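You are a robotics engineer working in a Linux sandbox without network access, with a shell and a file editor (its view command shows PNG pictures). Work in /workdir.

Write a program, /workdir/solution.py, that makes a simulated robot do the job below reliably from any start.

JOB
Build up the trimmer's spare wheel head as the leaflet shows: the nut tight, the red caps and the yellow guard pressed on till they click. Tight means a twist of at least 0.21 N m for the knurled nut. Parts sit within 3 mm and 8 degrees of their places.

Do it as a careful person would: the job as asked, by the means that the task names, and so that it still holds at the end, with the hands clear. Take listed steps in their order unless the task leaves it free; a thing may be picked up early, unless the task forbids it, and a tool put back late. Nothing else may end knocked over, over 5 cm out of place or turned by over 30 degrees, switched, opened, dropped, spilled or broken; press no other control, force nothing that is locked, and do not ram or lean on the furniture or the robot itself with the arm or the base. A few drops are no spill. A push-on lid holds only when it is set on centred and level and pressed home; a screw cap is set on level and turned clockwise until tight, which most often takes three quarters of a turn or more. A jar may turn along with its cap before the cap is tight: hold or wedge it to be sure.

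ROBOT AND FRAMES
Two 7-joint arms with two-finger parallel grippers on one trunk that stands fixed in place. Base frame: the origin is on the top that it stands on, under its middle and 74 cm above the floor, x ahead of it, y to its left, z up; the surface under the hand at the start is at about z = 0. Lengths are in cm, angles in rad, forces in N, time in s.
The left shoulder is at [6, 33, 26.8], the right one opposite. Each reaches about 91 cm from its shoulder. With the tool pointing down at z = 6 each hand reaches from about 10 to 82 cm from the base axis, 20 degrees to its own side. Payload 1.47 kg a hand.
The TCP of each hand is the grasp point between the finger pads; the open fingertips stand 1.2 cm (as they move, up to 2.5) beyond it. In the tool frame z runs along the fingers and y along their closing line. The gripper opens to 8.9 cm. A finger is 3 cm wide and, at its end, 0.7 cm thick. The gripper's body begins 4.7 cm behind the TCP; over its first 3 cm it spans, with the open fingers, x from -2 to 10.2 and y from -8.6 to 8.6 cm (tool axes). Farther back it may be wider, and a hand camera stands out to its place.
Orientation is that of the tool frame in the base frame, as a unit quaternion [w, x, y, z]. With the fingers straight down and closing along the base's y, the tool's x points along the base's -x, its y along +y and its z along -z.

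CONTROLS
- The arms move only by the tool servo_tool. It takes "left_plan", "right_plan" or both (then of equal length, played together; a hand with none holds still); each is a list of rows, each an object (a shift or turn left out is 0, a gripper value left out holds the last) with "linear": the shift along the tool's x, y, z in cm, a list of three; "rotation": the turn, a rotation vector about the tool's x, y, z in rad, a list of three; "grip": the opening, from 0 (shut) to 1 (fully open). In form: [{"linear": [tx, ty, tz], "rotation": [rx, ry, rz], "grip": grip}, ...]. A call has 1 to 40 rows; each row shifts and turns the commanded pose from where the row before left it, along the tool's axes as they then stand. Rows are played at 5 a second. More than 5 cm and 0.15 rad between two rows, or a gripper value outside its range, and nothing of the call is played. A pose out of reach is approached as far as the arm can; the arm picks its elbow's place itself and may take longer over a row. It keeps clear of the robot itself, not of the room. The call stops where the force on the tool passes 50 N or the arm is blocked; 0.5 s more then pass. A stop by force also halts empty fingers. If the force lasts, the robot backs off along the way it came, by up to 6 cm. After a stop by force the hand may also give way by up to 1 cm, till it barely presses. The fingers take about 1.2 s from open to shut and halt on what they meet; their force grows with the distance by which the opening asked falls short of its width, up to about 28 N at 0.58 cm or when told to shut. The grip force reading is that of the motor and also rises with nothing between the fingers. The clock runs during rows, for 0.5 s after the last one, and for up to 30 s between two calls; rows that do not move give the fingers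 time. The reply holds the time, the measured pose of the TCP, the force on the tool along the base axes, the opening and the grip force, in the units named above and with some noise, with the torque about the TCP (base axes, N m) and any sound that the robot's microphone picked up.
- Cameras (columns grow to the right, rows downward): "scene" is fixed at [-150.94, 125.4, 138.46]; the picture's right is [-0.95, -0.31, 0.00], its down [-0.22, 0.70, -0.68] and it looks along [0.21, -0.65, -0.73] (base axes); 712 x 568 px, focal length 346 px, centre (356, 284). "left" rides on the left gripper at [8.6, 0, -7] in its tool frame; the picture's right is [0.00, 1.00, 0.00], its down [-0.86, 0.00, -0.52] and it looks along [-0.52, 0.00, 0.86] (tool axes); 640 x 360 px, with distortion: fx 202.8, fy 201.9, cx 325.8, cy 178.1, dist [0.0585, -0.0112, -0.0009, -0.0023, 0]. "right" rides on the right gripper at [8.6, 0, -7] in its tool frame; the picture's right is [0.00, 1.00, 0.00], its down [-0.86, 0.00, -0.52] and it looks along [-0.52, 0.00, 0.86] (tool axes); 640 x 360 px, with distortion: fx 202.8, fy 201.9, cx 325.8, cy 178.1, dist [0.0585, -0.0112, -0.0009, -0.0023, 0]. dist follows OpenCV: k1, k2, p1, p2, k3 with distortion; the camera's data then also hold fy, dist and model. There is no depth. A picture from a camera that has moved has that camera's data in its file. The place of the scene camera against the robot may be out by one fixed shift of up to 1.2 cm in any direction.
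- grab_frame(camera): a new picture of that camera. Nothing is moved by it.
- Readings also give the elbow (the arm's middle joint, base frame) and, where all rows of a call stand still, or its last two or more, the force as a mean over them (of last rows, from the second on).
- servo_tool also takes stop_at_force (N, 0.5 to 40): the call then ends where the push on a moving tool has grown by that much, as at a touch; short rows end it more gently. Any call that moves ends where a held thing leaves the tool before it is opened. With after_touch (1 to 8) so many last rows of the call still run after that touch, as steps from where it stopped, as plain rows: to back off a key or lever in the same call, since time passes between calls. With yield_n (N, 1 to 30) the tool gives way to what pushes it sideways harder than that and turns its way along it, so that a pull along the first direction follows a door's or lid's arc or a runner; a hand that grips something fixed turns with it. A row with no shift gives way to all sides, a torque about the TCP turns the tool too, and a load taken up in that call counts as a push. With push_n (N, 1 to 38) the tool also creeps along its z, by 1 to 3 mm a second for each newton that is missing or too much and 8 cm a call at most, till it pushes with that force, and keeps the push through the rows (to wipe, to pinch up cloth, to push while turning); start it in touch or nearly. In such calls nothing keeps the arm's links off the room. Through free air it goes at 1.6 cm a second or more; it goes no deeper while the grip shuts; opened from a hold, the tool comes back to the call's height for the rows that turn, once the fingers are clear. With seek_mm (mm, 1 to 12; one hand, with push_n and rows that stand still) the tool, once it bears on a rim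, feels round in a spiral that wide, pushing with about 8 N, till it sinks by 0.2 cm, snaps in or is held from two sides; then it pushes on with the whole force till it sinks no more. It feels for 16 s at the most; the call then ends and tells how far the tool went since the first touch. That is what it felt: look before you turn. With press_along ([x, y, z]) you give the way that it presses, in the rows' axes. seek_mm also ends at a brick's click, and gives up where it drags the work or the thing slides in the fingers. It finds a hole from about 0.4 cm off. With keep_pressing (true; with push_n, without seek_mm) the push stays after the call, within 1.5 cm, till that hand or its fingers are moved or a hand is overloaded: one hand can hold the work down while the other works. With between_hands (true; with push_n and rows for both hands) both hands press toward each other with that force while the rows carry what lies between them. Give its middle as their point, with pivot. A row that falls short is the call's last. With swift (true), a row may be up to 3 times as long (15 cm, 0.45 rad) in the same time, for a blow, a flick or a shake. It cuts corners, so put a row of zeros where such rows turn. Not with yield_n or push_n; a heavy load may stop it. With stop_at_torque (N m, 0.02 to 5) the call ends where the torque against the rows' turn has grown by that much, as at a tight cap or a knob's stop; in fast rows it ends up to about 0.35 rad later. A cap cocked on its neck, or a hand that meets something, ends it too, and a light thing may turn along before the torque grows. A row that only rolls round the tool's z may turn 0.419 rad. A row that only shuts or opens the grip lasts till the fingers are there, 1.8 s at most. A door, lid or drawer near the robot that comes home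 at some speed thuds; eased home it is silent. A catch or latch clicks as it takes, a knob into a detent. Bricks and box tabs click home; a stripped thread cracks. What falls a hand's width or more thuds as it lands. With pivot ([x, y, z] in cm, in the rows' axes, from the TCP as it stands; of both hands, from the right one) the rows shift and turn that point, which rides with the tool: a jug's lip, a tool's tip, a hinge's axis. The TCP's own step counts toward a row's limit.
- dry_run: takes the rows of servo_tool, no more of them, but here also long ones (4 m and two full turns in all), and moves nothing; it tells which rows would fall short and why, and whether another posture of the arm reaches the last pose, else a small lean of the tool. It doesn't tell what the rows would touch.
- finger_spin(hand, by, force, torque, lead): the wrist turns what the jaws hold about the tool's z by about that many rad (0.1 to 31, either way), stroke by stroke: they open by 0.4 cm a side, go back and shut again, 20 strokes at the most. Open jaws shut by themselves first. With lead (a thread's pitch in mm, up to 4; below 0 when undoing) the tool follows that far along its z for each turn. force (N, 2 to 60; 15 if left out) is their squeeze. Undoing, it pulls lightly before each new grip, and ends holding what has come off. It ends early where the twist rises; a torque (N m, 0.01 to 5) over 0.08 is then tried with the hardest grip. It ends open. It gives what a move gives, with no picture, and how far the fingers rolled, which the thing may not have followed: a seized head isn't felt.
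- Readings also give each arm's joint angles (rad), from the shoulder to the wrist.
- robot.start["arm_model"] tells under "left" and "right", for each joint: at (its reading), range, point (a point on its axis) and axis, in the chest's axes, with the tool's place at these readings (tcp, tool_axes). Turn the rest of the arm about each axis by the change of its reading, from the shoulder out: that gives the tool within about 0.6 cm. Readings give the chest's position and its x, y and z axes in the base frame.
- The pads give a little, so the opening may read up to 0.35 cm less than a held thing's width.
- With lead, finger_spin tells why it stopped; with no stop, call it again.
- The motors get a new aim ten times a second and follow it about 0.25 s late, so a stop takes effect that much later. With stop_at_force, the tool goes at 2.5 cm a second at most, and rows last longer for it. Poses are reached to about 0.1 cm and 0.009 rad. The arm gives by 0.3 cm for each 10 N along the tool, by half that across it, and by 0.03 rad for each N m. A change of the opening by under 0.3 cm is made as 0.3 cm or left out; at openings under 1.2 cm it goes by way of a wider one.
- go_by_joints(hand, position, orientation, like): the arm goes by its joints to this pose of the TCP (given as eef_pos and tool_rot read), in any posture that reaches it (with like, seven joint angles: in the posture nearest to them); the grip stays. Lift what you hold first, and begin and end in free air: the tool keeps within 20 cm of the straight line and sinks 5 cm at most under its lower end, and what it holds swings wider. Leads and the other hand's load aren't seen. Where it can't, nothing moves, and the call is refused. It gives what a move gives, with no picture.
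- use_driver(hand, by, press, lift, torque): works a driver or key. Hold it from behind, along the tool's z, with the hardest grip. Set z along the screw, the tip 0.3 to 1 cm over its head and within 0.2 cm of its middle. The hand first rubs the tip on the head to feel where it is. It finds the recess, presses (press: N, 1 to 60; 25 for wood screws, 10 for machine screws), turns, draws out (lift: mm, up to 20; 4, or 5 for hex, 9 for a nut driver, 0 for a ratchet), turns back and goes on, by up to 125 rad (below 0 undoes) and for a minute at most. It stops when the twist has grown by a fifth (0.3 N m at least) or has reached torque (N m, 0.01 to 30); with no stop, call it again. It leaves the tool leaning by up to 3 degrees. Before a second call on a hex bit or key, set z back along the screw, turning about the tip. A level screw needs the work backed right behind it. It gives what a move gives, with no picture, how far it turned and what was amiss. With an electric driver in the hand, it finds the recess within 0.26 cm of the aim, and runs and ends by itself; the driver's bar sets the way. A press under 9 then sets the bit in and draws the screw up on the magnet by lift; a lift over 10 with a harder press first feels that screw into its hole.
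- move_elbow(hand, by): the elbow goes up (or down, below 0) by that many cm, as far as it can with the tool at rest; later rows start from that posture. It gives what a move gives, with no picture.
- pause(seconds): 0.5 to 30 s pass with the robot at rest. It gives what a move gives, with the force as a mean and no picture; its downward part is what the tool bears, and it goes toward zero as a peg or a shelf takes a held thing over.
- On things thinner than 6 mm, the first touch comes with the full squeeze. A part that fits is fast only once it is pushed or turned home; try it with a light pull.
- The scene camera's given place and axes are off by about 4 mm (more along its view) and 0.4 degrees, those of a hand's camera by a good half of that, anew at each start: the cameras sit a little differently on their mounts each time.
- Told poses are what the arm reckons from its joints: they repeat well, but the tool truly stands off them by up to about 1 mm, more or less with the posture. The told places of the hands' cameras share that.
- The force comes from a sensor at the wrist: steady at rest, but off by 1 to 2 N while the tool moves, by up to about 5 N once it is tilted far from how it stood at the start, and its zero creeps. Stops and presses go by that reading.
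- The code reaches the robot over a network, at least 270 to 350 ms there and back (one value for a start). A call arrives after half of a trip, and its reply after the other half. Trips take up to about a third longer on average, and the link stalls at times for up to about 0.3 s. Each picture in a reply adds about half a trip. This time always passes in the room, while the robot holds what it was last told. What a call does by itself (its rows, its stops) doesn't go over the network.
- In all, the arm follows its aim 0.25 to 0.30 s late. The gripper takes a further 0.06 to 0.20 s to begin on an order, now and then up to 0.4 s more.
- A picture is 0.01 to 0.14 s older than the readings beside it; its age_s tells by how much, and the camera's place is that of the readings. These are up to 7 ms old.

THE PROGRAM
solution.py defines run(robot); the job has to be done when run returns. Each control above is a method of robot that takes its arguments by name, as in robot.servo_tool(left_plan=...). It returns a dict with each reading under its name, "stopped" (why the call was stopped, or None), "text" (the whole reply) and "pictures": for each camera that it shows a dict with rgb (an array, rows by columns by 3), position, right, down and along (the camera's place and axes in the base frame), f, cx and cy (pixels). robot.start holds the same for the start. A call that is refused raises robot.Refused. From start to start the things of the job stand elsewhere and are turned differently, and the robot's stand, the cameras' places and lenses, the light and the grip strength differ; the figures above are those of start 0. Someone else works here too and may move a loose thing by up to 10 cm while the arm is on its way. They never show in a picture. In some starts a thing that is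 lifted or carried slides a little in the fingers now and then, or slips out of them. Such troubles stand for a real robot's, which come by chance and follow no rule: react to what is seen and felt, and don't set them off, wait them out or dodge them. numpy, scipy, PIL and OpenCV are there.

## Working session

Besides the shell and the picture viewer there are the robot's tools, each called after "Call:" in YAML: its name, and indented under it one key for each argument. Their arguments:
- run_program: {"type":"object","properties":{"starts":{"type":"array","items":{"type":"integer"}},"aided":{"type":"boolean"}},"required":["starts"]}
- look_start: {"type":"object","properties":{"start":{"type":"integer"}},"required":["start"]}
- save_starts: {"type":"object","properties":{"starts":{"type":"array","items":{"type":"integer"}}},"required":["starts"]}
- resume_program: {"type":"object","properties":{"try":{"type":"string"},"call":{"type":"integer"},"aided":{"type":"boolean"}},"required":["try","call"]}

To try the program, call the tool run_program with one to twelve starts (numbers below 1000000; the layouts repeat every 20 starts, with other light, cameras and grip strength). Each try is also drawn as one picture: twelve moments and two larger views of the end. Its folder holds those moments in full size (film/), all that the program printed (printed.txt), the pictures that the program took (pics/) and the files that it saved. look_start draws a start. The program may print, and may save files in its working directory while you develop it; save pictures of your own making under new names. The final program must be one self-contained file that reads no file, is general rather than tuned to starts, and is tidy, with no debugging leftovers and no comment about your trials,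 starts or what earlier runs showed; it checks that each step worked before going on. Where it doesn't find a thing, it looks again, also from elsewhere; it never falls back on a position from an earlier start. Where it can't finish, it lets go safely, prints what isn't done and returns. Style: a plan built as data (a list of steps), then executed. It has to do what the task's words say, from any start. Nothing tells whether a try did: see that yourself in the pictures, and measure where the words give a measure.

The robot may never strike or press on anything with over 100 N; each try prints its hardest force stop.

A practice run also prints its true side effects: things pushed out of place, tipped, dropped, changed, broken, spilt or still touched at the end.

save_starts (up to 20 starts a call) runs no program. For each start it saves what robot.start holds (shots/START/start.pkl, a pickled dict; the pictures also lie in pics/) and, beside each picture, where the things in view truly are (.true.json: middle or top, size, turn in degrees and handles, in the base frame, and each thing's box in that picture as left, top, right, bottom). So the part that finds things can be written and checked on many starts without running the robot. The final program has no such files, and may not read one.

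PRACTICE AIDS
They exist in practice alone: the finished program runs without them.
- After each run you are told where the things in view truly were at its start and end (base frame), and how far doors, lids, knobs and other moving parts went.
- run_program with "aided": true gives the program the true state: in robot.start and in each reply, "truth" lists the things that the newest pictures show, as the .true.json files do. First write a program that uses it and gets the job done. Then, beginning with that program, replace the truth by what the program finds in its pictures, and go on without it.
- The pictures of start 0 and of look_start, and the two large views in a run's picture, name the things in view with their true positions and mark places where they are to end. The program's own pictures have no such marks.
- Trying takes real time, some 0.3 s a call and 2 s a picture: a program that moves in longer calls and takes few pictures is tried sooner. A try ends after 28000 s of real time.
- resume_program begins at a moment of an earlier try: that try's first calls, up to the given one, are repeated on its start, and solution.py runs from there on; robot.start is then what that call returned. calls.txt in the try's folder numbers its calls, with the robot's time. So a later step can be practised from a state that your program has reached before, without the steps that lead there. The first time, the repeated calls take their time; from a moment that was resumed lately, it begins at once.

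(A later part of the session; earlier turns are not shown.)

Call:
look_start:
  start: 1

```text
time: 0.0
left_eef_pos: [38.9, 4.63, 29.87]
left_tool_rot: [0.0, -0.001, 1.0, 0.0]
left_contact_force: [0.0, 0.0, 0.0]
left_moment: [0.0, 0.0, 0.0]
left_finger_gap: 8.87
left_grasp_force: 0.0
left_joint angles: [0.567, -0.152, 0.134, 2.0, 0.021, 1.292, -2.445]
left_elbow: [6.18, 32.0, 56.6]
right_eef_pos: [35.91, -29.15, 35.39]
right_tool_rot: [0.0, -0.001, 1.0, 0.0]
right_contact_force: [0.0, 0.0, 0.0]
right_moment: [0.0, 0.0, 0.0]
right_finger_gap: 8.87
right_grasp_force: 0.0
right_joint angles: [1.274, -0.895, -0.672, 2.175, -0.513, 1.717, -2.412]
right_elbow: [3.2, -53.39, 48.31]
chest position: [-0.0, -0.01, 26.78]
chest axes: [[1.0, 0.0004, 0.0], [-0.0004, 1.0, 0.0], [0.0, 0.0, 1.0]]
pictures: runs/002_start1/pics/000_scene.png, runs/002_start1/pics/000_right.png, runs/002_start1/pics/000_left.png
```

View /workdir/runs/002_start1/pics/000_scene.png

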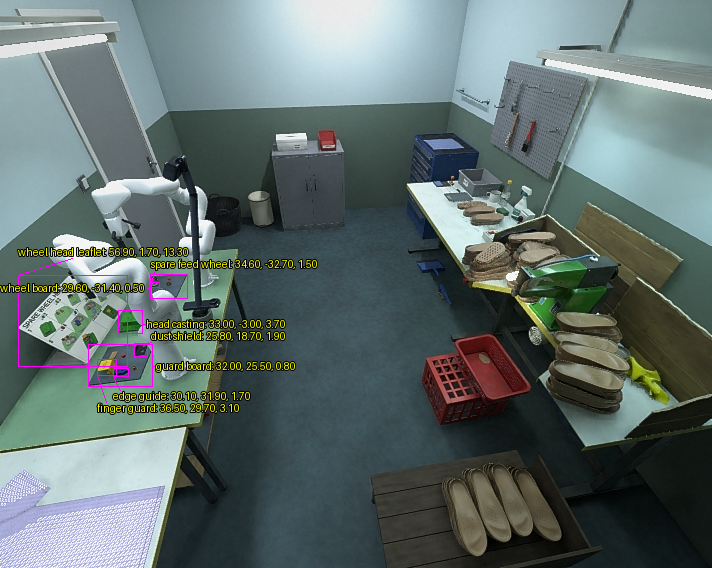

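View /workdir/runs/002_start1/pics/000_left.png

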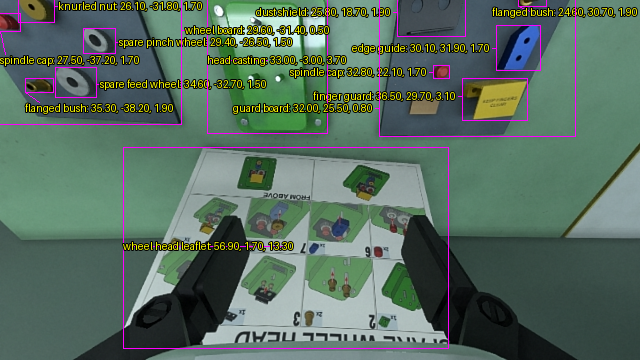

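View /workdir/shots/7/pics/000_scene.png

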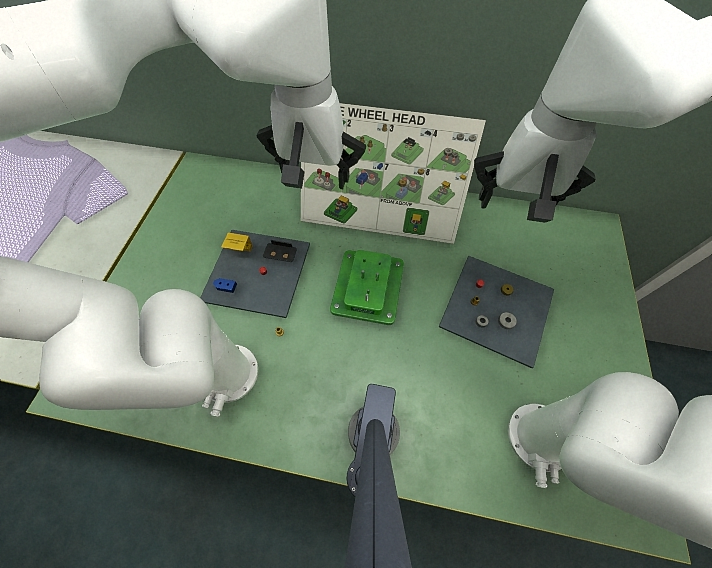

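```bash
mkdir -p /workdir/dev && cd /workdir && cat > dev/lib0.py <<'EOF'
import numpy as np, json, pickle
from scipy.spatial.transform import Rotation as Rot
DOWN = np.array([[-1.,0,0],[0,1,0],[0,0,-1]])
def Rz(a): return Rot.from_rotvec([0,0,a]).as_matrix()
def Ry(a): return Rot.from_rotvec([0,a,0]).as_matrix()
def Rx(a): return Rot.from_rotvec([a,0,0]).as_matrix()
def q2R(q): return Rot.from_quat([q[1],q[2],q[3],q[0]]).as_matrix()
def R2q(R):
    q=Rot.from_matrix(R).as_quat(); return [float(q[3]),float(q[0]),float(q[1]),float(q[2])]
def down(yaw=0., pitch=0.):
    """yaw about base z (deg); pitch>0 tips the fingers away from the camera's side"""
    return Rz(np.radians(yaw))@Ry(-np.radians(pitch))@DOWN
class Bot:
    def __init__(s, robot):
        s.r=robot; s.last=robot.start
    def pose(s,h): return np.array(s.last[h+'_eef_pos'],float), q2R(s.last[h+'_tool_rot'])
    def rows(s,p0,R0,p1,R1,step=4.,turn=.14,grip=None):
        rv=Rot.from_matrix(R0.T@R1).as_rotvec()
        n=max(1,int(np.ceil(max(np.linalg.norm(p1-p0)/step,np.linalg.norm(rv)/turn))))
        out=[];R=R0
        for i in range(n):
            row={'linear':[float(x) for x in R.T@(p1-p0)/n],'rotation':[float(x) for x in rv/n]}
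            if grip is not None: row['grip']=float(grip)
            out.append(row); R=R@Rot.from_rotvec(rv/n).as_matrix()
        return out
    def servo(s,h,rows,**k):
        for i in range(0,len(rows),40):
            s.last=s.r.servo_tool(**{h+'_plan':rows[i:i+40]},**k)
            if s.last['stopped']: print('STOP',s.last['stopped']); break
        return s.last
    def move(s,h,p,R=None,step=4.,grip=None,**k):
        p0,R0=s.pose(h); p=np.array(p,float)
        if R is None:R=R0
        r=s.servo(h,s.rows(p0,R0,p,R,step=step,grip=grip),**k)
        p1,R1=s.pose(h)
        print('move',h,np.round(p,2),'err',np.round(p1-p,2),np.round(np.degrees(Rot.from_matrix(R1@R.T).as_rotvec()),2),'t',r['time'],'pics',list(r.get('pictures',{})),'F',r[h+'_contact_force'])
        return r
    def grab(s,h):
        r=s.r.grab_frame(camera=h); return r
EOF
cat dev/lib0.py > solution.py; cat >> solution.py <<'EOF'
def run(robot):
    b=Bot(robot)
    T={t['name']:t for t in robot.start['truth']}
    print(robot.start['truth'])
    L=np.array(T['wheel head leaflet']['centre']); C=np.array(T['head casting']['centre'])
    n=np.array([-.81,0,.59]); up=np.array([.59,0,.81])
    b.move('right',[35,-35,25],down())
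    print(b.last['text'])
    r=b.grab('right'); print(r.keys()); print(r['text'])
    R=down(0,23)
    cam=np.array([8.6,0,-7.])
    b.move('left',L+n*24-R@cam+up*3,R); b.grab('left')
    R=down(0,35)
    for v in (9,1,-7):
        ys=(15,5,-5,-15) if v!=1 else (-15,-5,5,15)
        for y in ys:
            P=L+up*v+np.array([0,y,0])
            c=P-(R@np.array([-.25,0,.97]))*13.5
            b.move('left',c-R@cam,R); b.grab('left')
    b.move('left',[C[0]+2,C[1],25],down()); b.grab('left')
    b.move('left',[C[0]+2,C[1],12],down()); b.grab('left')
    b.move('left',[C[0]+8,C[1],12],down()); b.grab('left')
    b.move('left',[C[0]+5,C[1],12],down(0,-25)); b.grab('left')
    b.move('left',[C[0],C[1],11],down(-60,0)); b.grab('left')
    b.move('left',[C[0],C[1],11],down(60,0)); b.grab('left')
    G=np.array(T['guard board']['centre']); W=np.array(T['wheel board']['centre'])
    b.move('left',[G[0],G[1],20],down(0,0)); b.grab('left')
    for nm in ['dust shield','finger guard','edge guide','spindle cap']:
        c=T[nm]['centre']
        b.move('left',[c[0]+2,c[1],7.5],down(0,0)); b.grab('left')
    b.move('left',[G[0],G[1],20],down(0,0))
    b.move('right',[W[0],W[1],20],down(0,0)); b.grab('right')
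    for nm in ['flanged bush','spare feed wheel','spare pinch wheel','knurled nut']:
        c=T[nm]['centre']
        b.move('right',[c[0]+2,c[1],5],down(0,0)); r=b.grab('right')
    print(r['truth'])
EOF
```

```text
(no output)
```

Call:
run_program:
  starts: [0]
  aided: true

```text
start 0: the program ran to its end; ended at 77 s after 61 calls; force stops 6, the hardest at 74 N; side effects: none; picture: runs/003_start0/film.png
truly, at the start (base frame, cm): flanged bush middle [36.6, -26.3, 1.9], turned -84.0 degrees; dust shield middle [35.9, 30.3, 2.6], turned 82.0 degrees; spare feed wheel middle [36.1, -20.2, 1.5], turned -166.0 degrees; spare pinch wheel middle [36.2, -15.0, 1.5], turned -94.0 degrees; edge guide middle [28.5, 29.9, 1.7], turned 104.0 degrees; spindle cap middle [28.5, 38.7, 1.7], turned 148.0 degrees; knurled nut middle [29.9, -20.0, 1.7], turned -94.0 degrees; finger guard middle [35.2, 42.3, 3.1], turned -92.0 degrees; wheel board middle [30.3, -20.6, 0.5], turned -94.0 degrees; wheel head leaflet middle [59.8, 8.2, 13.3], turned -91.0 degrees; head casting middle [33.0, 7.0, 3.7], turned -90.0 degrees; guard board middle [30.2, 36.3, 0.8], turned -92.0 degrees
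truly, at the end (base frame, cm): flanged bush middle [36.5, -26.3, 1.9], turned -83.0 degrees; spare feed wheel middle [35.9, -20.2, 1.5], turned -166.0 degrees; spare pinch wheel middle [36.1, -15.0, 1.5], turned -94.0 degrees; edge guide middle [28.3, 29.9, 1.7], turned 105.0 degrees; spindle cap middle [27.3, -15.4, 1.7], turned -151.0 degrees; knurled nut middle [29.7, -20.1, 1.7], turned -94.0 degrees; finger guard middle [34.1, 47.4, 3.1], turned -27.0 degrees; wheel board middle [30.0, -20.7, 0.5], turned -93.0 degrees; guard board middle [29.9, 36.3, 0.8], turned -91.0 degrees; wheel head leaflet middle [43.9, 27.3, 5.0], turned -72.0 degrees; head casting middle [32.3, 6.9, 3.7], turned -90.0 degrees
[-0.11  0.11  0.  ] t 59.0 pics [] F [0.2, -0.5, 0.1]
move left [30.5 29.9  7.5] err [-0.01  0.03  0.02] [0.23 0.11 0.  ] t 61.3 pics [] F [0.2, 0.5, 0.9]
move left [30.5 38.7  7.5] err [ 0.03  0.03 -0.11] [-0.11 -0.34  0.  ] t 63.3 pics [] F [-0.2, -0.1, 0.0]
move left [30.2 36.3 20. ] err [ 0.01 -0.04  0.05] [ 0.11 -0.46 -0.11] t 65.6 pics [] F [-0.1, -0.2, -0.2]
move right [ 30.3 -20.6  20. ] err [ 0.01 -0.11  0.  ] [-0.11  0.11  0.  ] t 68.0 pics [] F [0.3, -0.1, 0.2]
move right [ 38.6 -26.3   5. ] err [-0.06 -0.03  0.  ] [0. 0. 0.] t 70.6 pics [] F [0.1, 0.3, 0.4]
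move right [ 38.1 -20.2   5. ] err [ 0.04  0.09 -0.04] [-0.11  0.    0.  ] t 72.5 pics [] F [-0.1, 0.1, 0.0]
move right [ 38.2 -15.    5. ] err [ 0.01 -0.02  0.05] [-0.11  0.    0.  ] t 74.3 pics [] F [0.2, 0.2, 0.1]
move right [ 31.9 -20.    5. ] err [-0.02 -0.02 -0.06] [0.46 0.   0.11] t 76.4 pics [] F [-0.1, 0.2, 0.0]
[{'name': 'flanged bush', 'centre': [36.5, -26.3, 1.9], 'size': [1.9, 1.9, 2.0], 'yaw': -83.0, 'tilt': 0, 'foot_top_z': [0.9, 2.9]}, {'name': 'dust shield', 'centre': [35.7, 30.4, 2.6], 'size': [8.0, 4.5, 2.0], 'yaw': 84.0, 'tilt': 0, 'foot_top_z': [1.6, 3.6]}, {'name': 'spare feed wheel', 'centre': [35.9, -20.2, 1.5], 'size': [3.9, 3.9, 1.2], 'yaw': -166.0, 'tilt': 0, 'foot_top_z': [0.9, 2.1]}, {'name': 'spare pinch wheel', 'centre': [36.1, -15.0, 1.5], 'size': [2.7, 2.7, 1.2], 'yaw': -94.0, 'tilt': 0, 'foot_top_z': [0.9, 2.1]}, {'name': 'edge guide', 'centre': [28.3, 29.9, 1.7], 'size': [2.6, 5.1, 1.6], 'yaw': 105.0, 'tilt': 0, 'foot_top_z': [0.9, 2.5]}, {'name': 'spindle cap', 'centre': [27.3, -15.4, 1.7], 'size': [1.7, 1.7, 1.6], 'yaw': -151.0, 'tilt': 0, 'foot_top_z': [0.9, 2.5]}, {'name': 'knurled nut', 'centre': [29.7, -20.1, 1.7], 'size': [2.8, 2.8, 1.6], 'yaw': -94.0, 'tilt': 0, 'foot_top_z': [0.9, 2.5]}, {'name': 'finger guard', 'centre': [34.1, 47.4, 3.1], 'size': [5.6, 4.6, 4.3], 'yaw': -27.0, 'tilt': 20, 'foot_top_z': [0.0, 6.3]}, {'name': 'wheel board', 'centre': [30.0, -20.7, 0.5], 'size': [22.0, 22.0, 0.9], 'yaw': -93.0, 'tilt': 0, 'foot_top_z': [0.0, 0.9]}, {'name': 'guard board', 'centre': [29.9, 36.3, 0.8], 'size': [22.0, 22.0, 1.6], 'yaw': -91.0, 'tilt': 0, 'foot_top_z': [0.0, 1.6]}, {'name': 'wheel head leaflet', 'centre': [43.9, 27.3, 5.0], 'size': [42.0, 19.3, 26.5], 'yaw': -72.0, 'tilt': 109, 'foot_top_z': [-8.3, 18.4]}, {'name':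 'head casting', 'centre': [32.3, 6.9, 3.7], 'size': [15.6, 18.4, 7.4], 'yaw': -90.0, 'tilt': 0, 'foot_top_z': [0.0, 7.4]}]
```

```bash
cd /workdir; cat runs/003_start0/printed.txt | cut -c1-300; ls runs/003_start0 runs/003_start0/pics; cat runs/003_start0/calls.txt | head
```

```text
[{'name': 'flanged bush', 'centre': [36.6, -26.3, 1.9], 'size': [1.9, 1.9, 2.0], 'yaw': -84.0, 'tilt': 0, 'foot_top_z': [0.9, 2.9]}, {'name': 'dust shield', 'centre': [35.9, 30.3, 2.6], 'size': [8.0, 4.5, 2.0], 'yaw': 82.0, 'tilt': 0, 'foot_top_z': [1.6, 3.6]}, {'name': 'spare feed wheel', 'centre':
move right [ 35. -35.  25.] err [0.08 0.02 0.08] [-0.11  0.11  0.11] t 2.7 pics [] F [0.0, 0.2, -0.1]
time: 2.7
left_eef_pos: [44.21, 24.23, 33.08]
left_tool_rot: [0.0, 0.0, 1.0, 0.0]
left_contact_force: [-0.2, 0.0, 0.4]
left_moment: [-0.01, -0.04, 0.0]
left_finger_gap: 8.87
left_grasp_force: 0.1
left_joint angles: [1.154, -0.433, -0.747, 2.039, -0.291, 1.436, -2.648]
left_elbow: [5.7, 42.5, 55.0]
right_eef_pos: [35.08, -34.98, 25.08]
right_tool_rot: [-0.001, -0.001, 1.0, -0.001]
right_contact_force: [0.0, 0.2, -0.1]
right_moment: [-0.03, 0.01, 0.0]
right_finger_gap: 8.87
right_grasp_force: 0.1
right_joint angles: [0.635, -0.771, -0.552, 2.52, -0.386, 1.333, -2.826]
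right_elbow: [-6.2, -45.5, 50.91]
right joints allow a turn about the tool's z of: [6.283, -1.222]
chest position: [0.02, -0.01, 26.79]
chest axes: [[1.0, 0.0, 0.0], [0.0, 1.0, 0.0], [0.0, 0.0, 1.0]]
dict_keys(['stopped', 'text', 'taken', 'truth', 'pictures'])
taken
move left [52.78  8.2  26.81] err [0.02 0.03 0.  ] [0.2  0.16 0.16] t 5.2 pics [] F [-0.1, 0.1, 0.0]
move left [65.89 23.2  28.58] err [ 0.02 -0.15 -0.01] [-0.33 -0.17 -0.1 ] t 8.4 pics [] F [-0.5, -0.2, -0.1]
move left [65.89 13.2  28.58] err [-0.    0.1   0.01] [ 0.   -0.17  0.  ] t 11.1 pics [] F [-0.7, 0.3, 0.0]
move left [65.89  3.2  28.58] err [-0.    0.11 -0.05] [ 0.11 -0.02  0.03] t 13.1 pics [] F [0.2, 0.6, 0.0]
move left [65.89 -6.8  28.58] err [-0.04 -0.07  0.02] [ 0.11 -0.02  0.03] t 15.1 pics [] F [-0.3, 0.1, 0.4]
STOP stopped in row 3 (left hand): the force on the tool passed its limit at 50 N (the readings are from after the stop); the commanded pose is now the measured one
move left [61.17 -6.8  22.1 ] err [ 0.35 -0.09  1.89] [ 0.43  0.92 -0.59] t 17.5 pics [] F [-0.7, -0.3, 1.1]
move left [61.17  3.2  22.1 ] err [ 0.24 -0.74  1.7 ] [-0.69 -0.38 -0.1 ] t 19.4 pics [] F [5.2, -7.1, 21.8]
move left [61.17 13.2  22.1 ] err [ 0.1  -0.64  1.47] [-0.04  0.31 -0.25] t 21.6 pics [] F [3.8, -13.1, 42.5]
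STOP stopped in row 3 (left hand): the force on the tool passed its limit at 54 N (the readings are from after the stop); the commanded pose is now the measured one
move left [61.17 23.2  22.1 ] err [ 0.21 -7.28  1.5 ] [0.01 1.03 0.36] t 23.3 pics [] F [-0.9, 2.5, 5.1]
STOP stopped in row 3 (left hand): the force on the tool passed its limit at 57 N (the readings are from after the stop); the commanded pose is now the measured one
move left [56.45 23.2  15.62] err [ 4.49 -5.49  8.15] [ 0.02 -0.17  1.45] t 25.2 pics [] F [0.8, -0.6, 1.8]
STOP stopped in row 3 (left hand): the force on the tool passed its limit at 74 N (the readings are from after the stop); the commanded pose is now the measured one
move left [56.45 13.2  15.62] err [4.38 3.54 8.26] [-0.58 -1.83 -0.06] t 27.0 pics [] F [-1.6, -0.5, 3.7]
STOP stopped in row 4 (left hand): the force on the tool passed its limit at 71 N (the readings are from after the stop); the commanded pose is now the measured one
move left [56.45  3.2  15.62] err [4.1  9.23 8.13] [-0.7  -0.75 -0.46] t 29.1 pics [] F [-0.7, -1.5, 3.0]
STOP stopped in row 4 (left hand): the force on the tool passed its limit at 64 N (the readings are from after the stop); the commanded pose is now the measured one
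move left [56.45 -6.8  15.62] err [ 4.01 12.03  8.14] [-0.59  0.09 -0.79] t 31.4 pics [] F [-2.1, -1.6, 3.7]
move left [35.  7. 25.] err [ 0.19 -0.13 -0.64] [-0.8  -1.26  0.8 ] t 35.5 pics [] F [0.1, 0.0, -0.2]
move left [35.  7. 12.] err [-0.03  0.09  0.05] [0.57 0.23 0.23] t 37.6 pics [] F [0.0, 0.1, 0.1]
move left [41.  7. 12.] err [ 0.   -0.06  0.01] [-0.34  0.   -0.46] t 39.5 pics [] F [-0.1, 0.1, -0.2]
move left [38.  7. 12.] err [-0.02 -0.06  0.03] [ 0.02 -0.04  0.11] t 41.9 pics [] F [0.2, 0.1, 0.0]
move left [33.  7. 11.] err [0.   0.02 0.  ] [-0.21 -0.14  0.16] t 47.1 pics [] F [-0.4, 0.3, 0.1]
move left [33.  7. 11.] err [ 0.01  0.   -0.04] [0.24 0.27 0.  ] t 51.6 pics [] F [-0.2, -0.1, 0.1]
move left [30.2 36.3 20. ] err [-0.06  0.02  0.01] [-0.34 -0.46  0.  ] t 54.7 pics [] F [-0.2, -0.2, 0.0]
move left [37.9 30.3  7.5] err [-0.1   0.09 -0.11] [0.34 0.46 0.11] t 56.9 pics [] F [-0.1, 0.0, 0.1]
move left [37.2 42.3  7.5] err [ 0.02 -0.05  0.02] [-0.11  0.11  0.  ] t 59.0 pics [] F [0.2, -0.5, 0.1]
move left [30.5 29.9  7.5] err [-0.01  0.03  0.02] [0.23 0.11 0.  ] t 61.3 pics [] F [0.2, 0.5, 0.9]
move left [30.5 38.7  7.5] err [ 0.03  0.03 -0.11] [-0.11 -0.34  0.  ] t 63.3 pics [] F [-0.2, -0.1, 0.0]
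move left [30.2 36.3 20. ] err [ 0.01 -0.04  0.05] [ 0.11 -0.46 -0.11] t 65.6 pics [] F [-0.1, -0.2, -0.2]
move right [ 30.3 -20.6  20. ] err [ 0.01 -0.11  0.  ] [-0.11  0.11  0.  ] t 68.0 pics [] F [0.3, -0.1, 0.2]
move right [ 38.6 -26.3   5. ] err [-0.06 -0.03  0.  ] [0. 0. 0.] t 70.6 pics [] F [0.1, 0.3, 0.4]
move right [ 38.1 -20.2   5. ] err [ 0.04  0.09 -0.04] [-0.11  0.    0.  ] t 72.5 pics [] F [-0.1, 0.1, 0.0]
move right [ 38.2 -15.    5. ] err [ 0.01 -0.02  0.05] [-0.11  0.    0.  ] t 74.3 pics [] F [0.2, 0.2, 0.1]
move right [ 31.9 -20.    5. ] err [-0.02 -0.02 -0.06] [0.46 0.   0.11] t 76.4 pics [] F [-0.1, 0.2, 0.0]
[{'name': 'flanged bush', 'centre': [36.5, -26.3, 1.9], 'size': [1.9, 1.9, 2.0], 'yaw': -83.0, 'tilt': 0, 'foot_top_z': [0.9, 2.9]}, {'name': 'dust shield', 'centre': [35.7, 30.4, 2.6], 'size': [8.0, 4.5, 2.0], 'yaw': 84.0, 'tilt': 0, 'foot_top_z': [1.6, 3.6]}, {'name': 'spare feed wheel', 'centre':
runs/003_start0:
calls.txt
film
film.png
pics
printed.txt
solution.py

runs/003_start0/pics:
000_left.json
000_left.png
000_right.json
000_right.png
000_scene.json
000_scene.png
002_right.json
002_right.png
005_left.json
005_left.png
007_left.json
007_left.png
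010_left.json
010_left.png
012_left.json
012_left.png
014_left.json
014_left.png
017_left.json
017_left.png
019_left.json
019_left.png
021_left.json
021_left.png
024_left.json
024_left.png
026_left.json
026_left.png
028_left.json
028_left.png
031_left.json
031_left.png
033_left.json
033_left.png
036_left.json
036_left.png
038_left.json
038_left.png
040_left.json
040_left.png
043_left.json
043_left.png
046_left.json
046_left.png
048_left.json
048_left.png
051_left.json
051_left.png
053_left.json
053_left.png
055_left.json
055_left.png
058_left.json
058_left.png
060_left.json
060_left.png
064_right.json
064_right.png
066_right.json
066_right.png
068_right.json
068_right.png
071_right.json
071_right.png
073_right.json
073_right.png
1 2.7 s servo_tool
2 3.1 s grab_frame
3 5.2 s servo_tool
4 5.5 s grab_frame
5 8.4 s servo_tool
6 8.7 s grab_frame
7 11.1 s servo_tool
8 11.5 s grab_frame
9 13.1 s servo_tool
10 13.4 s grab_frame
```

View /workdir/runs/003_start0/film.png

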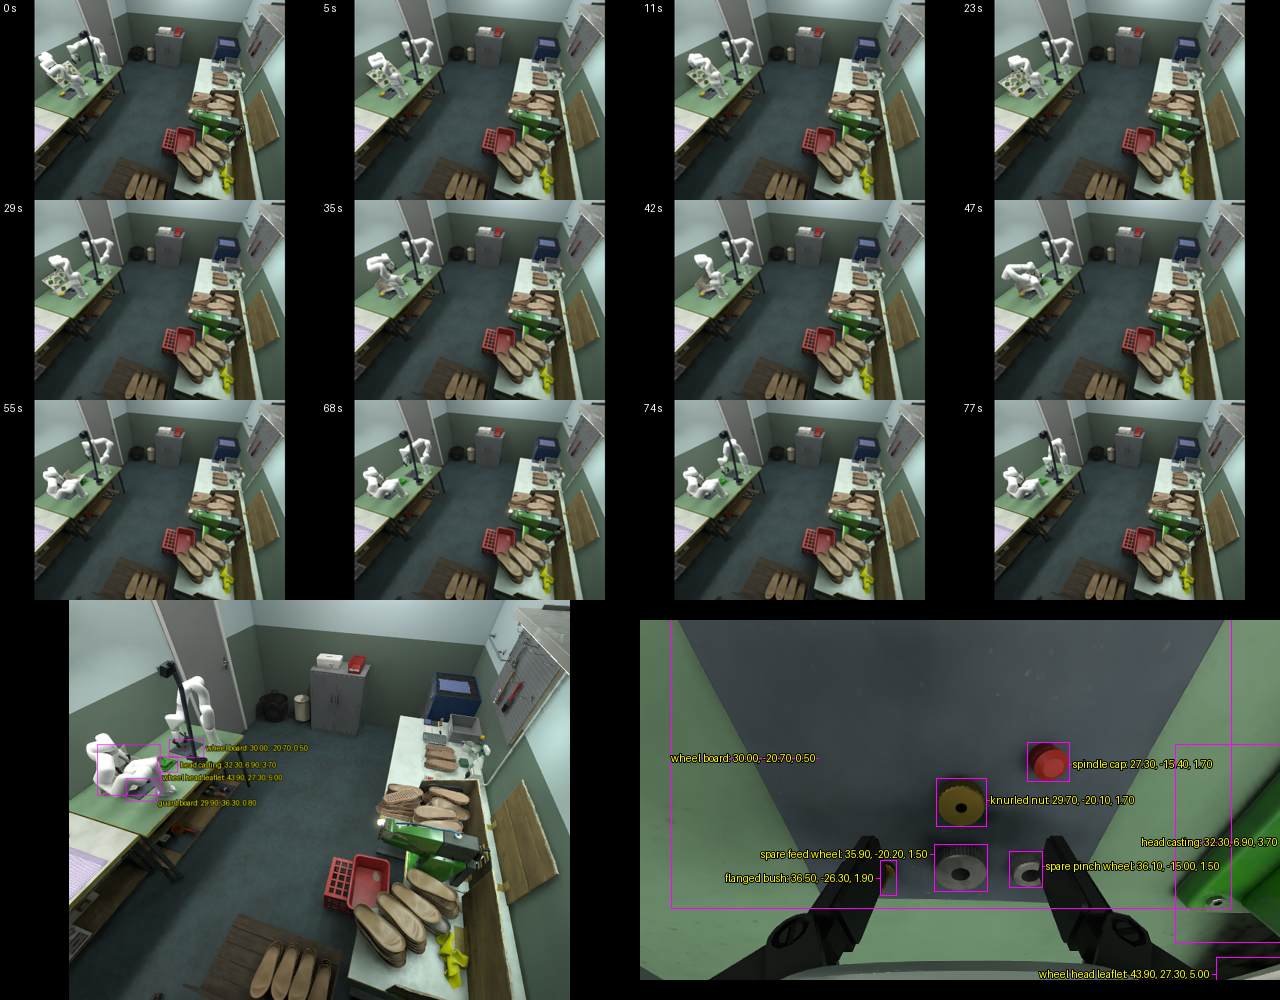

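```bash
cd /workdir; cat > dev/show.py <<'EOF'
import sys,cv2,numpy as np
# show.py out scale cols files...
out=sys.argv[1]; sc=float(sys.argv[2]); cols=int(sys.argv[3]); ims=[]
for f in sys.argv[4:]:
    crop=None
    if '@' in f: f,c=f.split('@'); crop=[int(x) for x in c.split(',')]
    im=cv2.imread(f)
    if crop: im=im[crop[1]:crop[3],crop[0]:crop[2]]
    im=cv2.resize(im[::-1,::-1],None,fx=sc,fy=sc,interpolation=cv2.INTER_CUBIC)
    cv2.putText(im,f.split('/')[-1],(4,14),0,.45,(0,255,255),1)
    ims.append(im)
h=max(i.shape[0] for i in ims); w=max(i.shape[1] for i in ims)
rows=(len(ims)+cols-1)//cols
M=np.zeros((rows*h,cols*w,3),np.uint8)
for k,i in enumerate(ims): M[k//cols*h:k//cols*h+i.shape[0],k%cols*w:k%cols*w+i.shape[1]]=i
cv2.imwrite(out,M)
EOF
P=runs/003_start0/pics; python3 dev/show.py /tmp/a.png 2.2 1 $P/005_left.png;  python3 dev/show.py /tmp/b.png 1.3 2 $P/007_left.png $P/010_left.png $P/012_left.png $P/014_left.png $P/017_left.png $P/019_left.png
```

```text
(no output)
```

View /tmp/a.png

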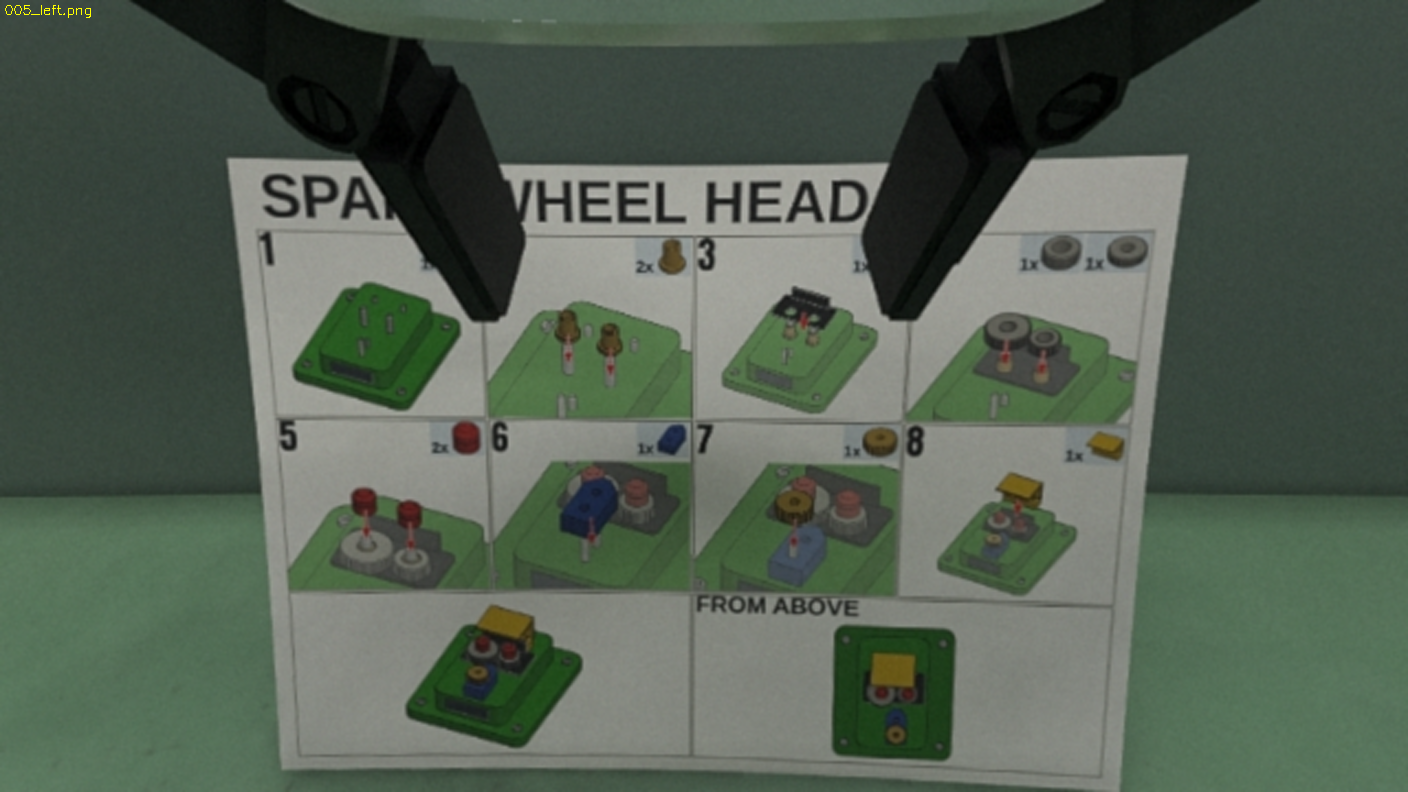

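View /tmp/b.png

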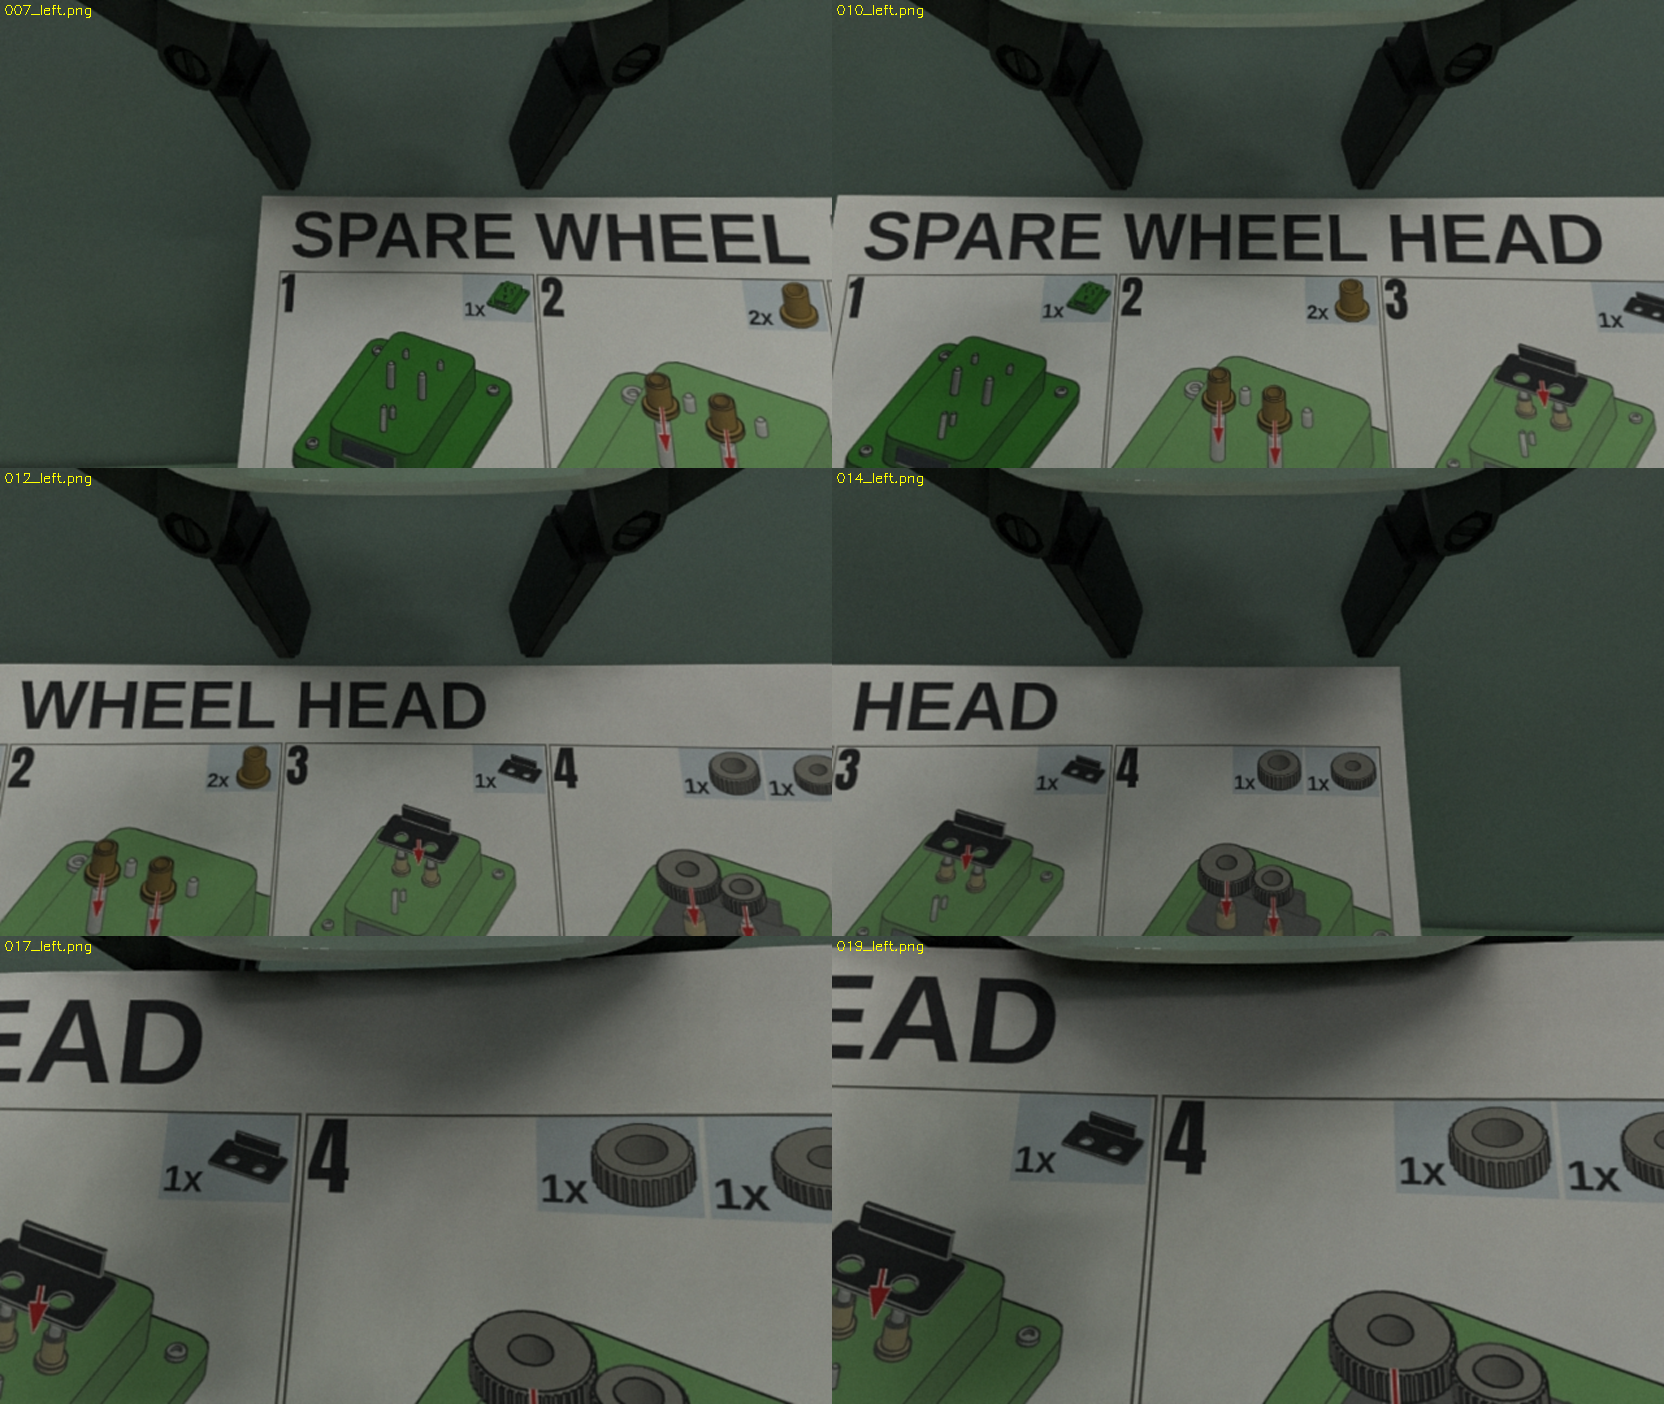

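```bash
cd /workdir; P=runs/003_start0/pics; python3 dev/show.py /tmp/a.png 1.3 2 $P/033_left.png $P/036_left.png $P/038_left.png $P/040_left.png $P/043_left.png $P/046_left.png;  python3 dev/show.py /tmp/b.png 1.3 2 $P/048_left.png $P/051_left.png $P/053_left.png $P/055_left.png $P/058_left.png $P/060_left.png; python3 dev/show.py /tmp/c.png 1.3 2 $P/064_right.png $P/066_right.png $P/068_right.png $P/071_right.png
```

```text
(no output)
```

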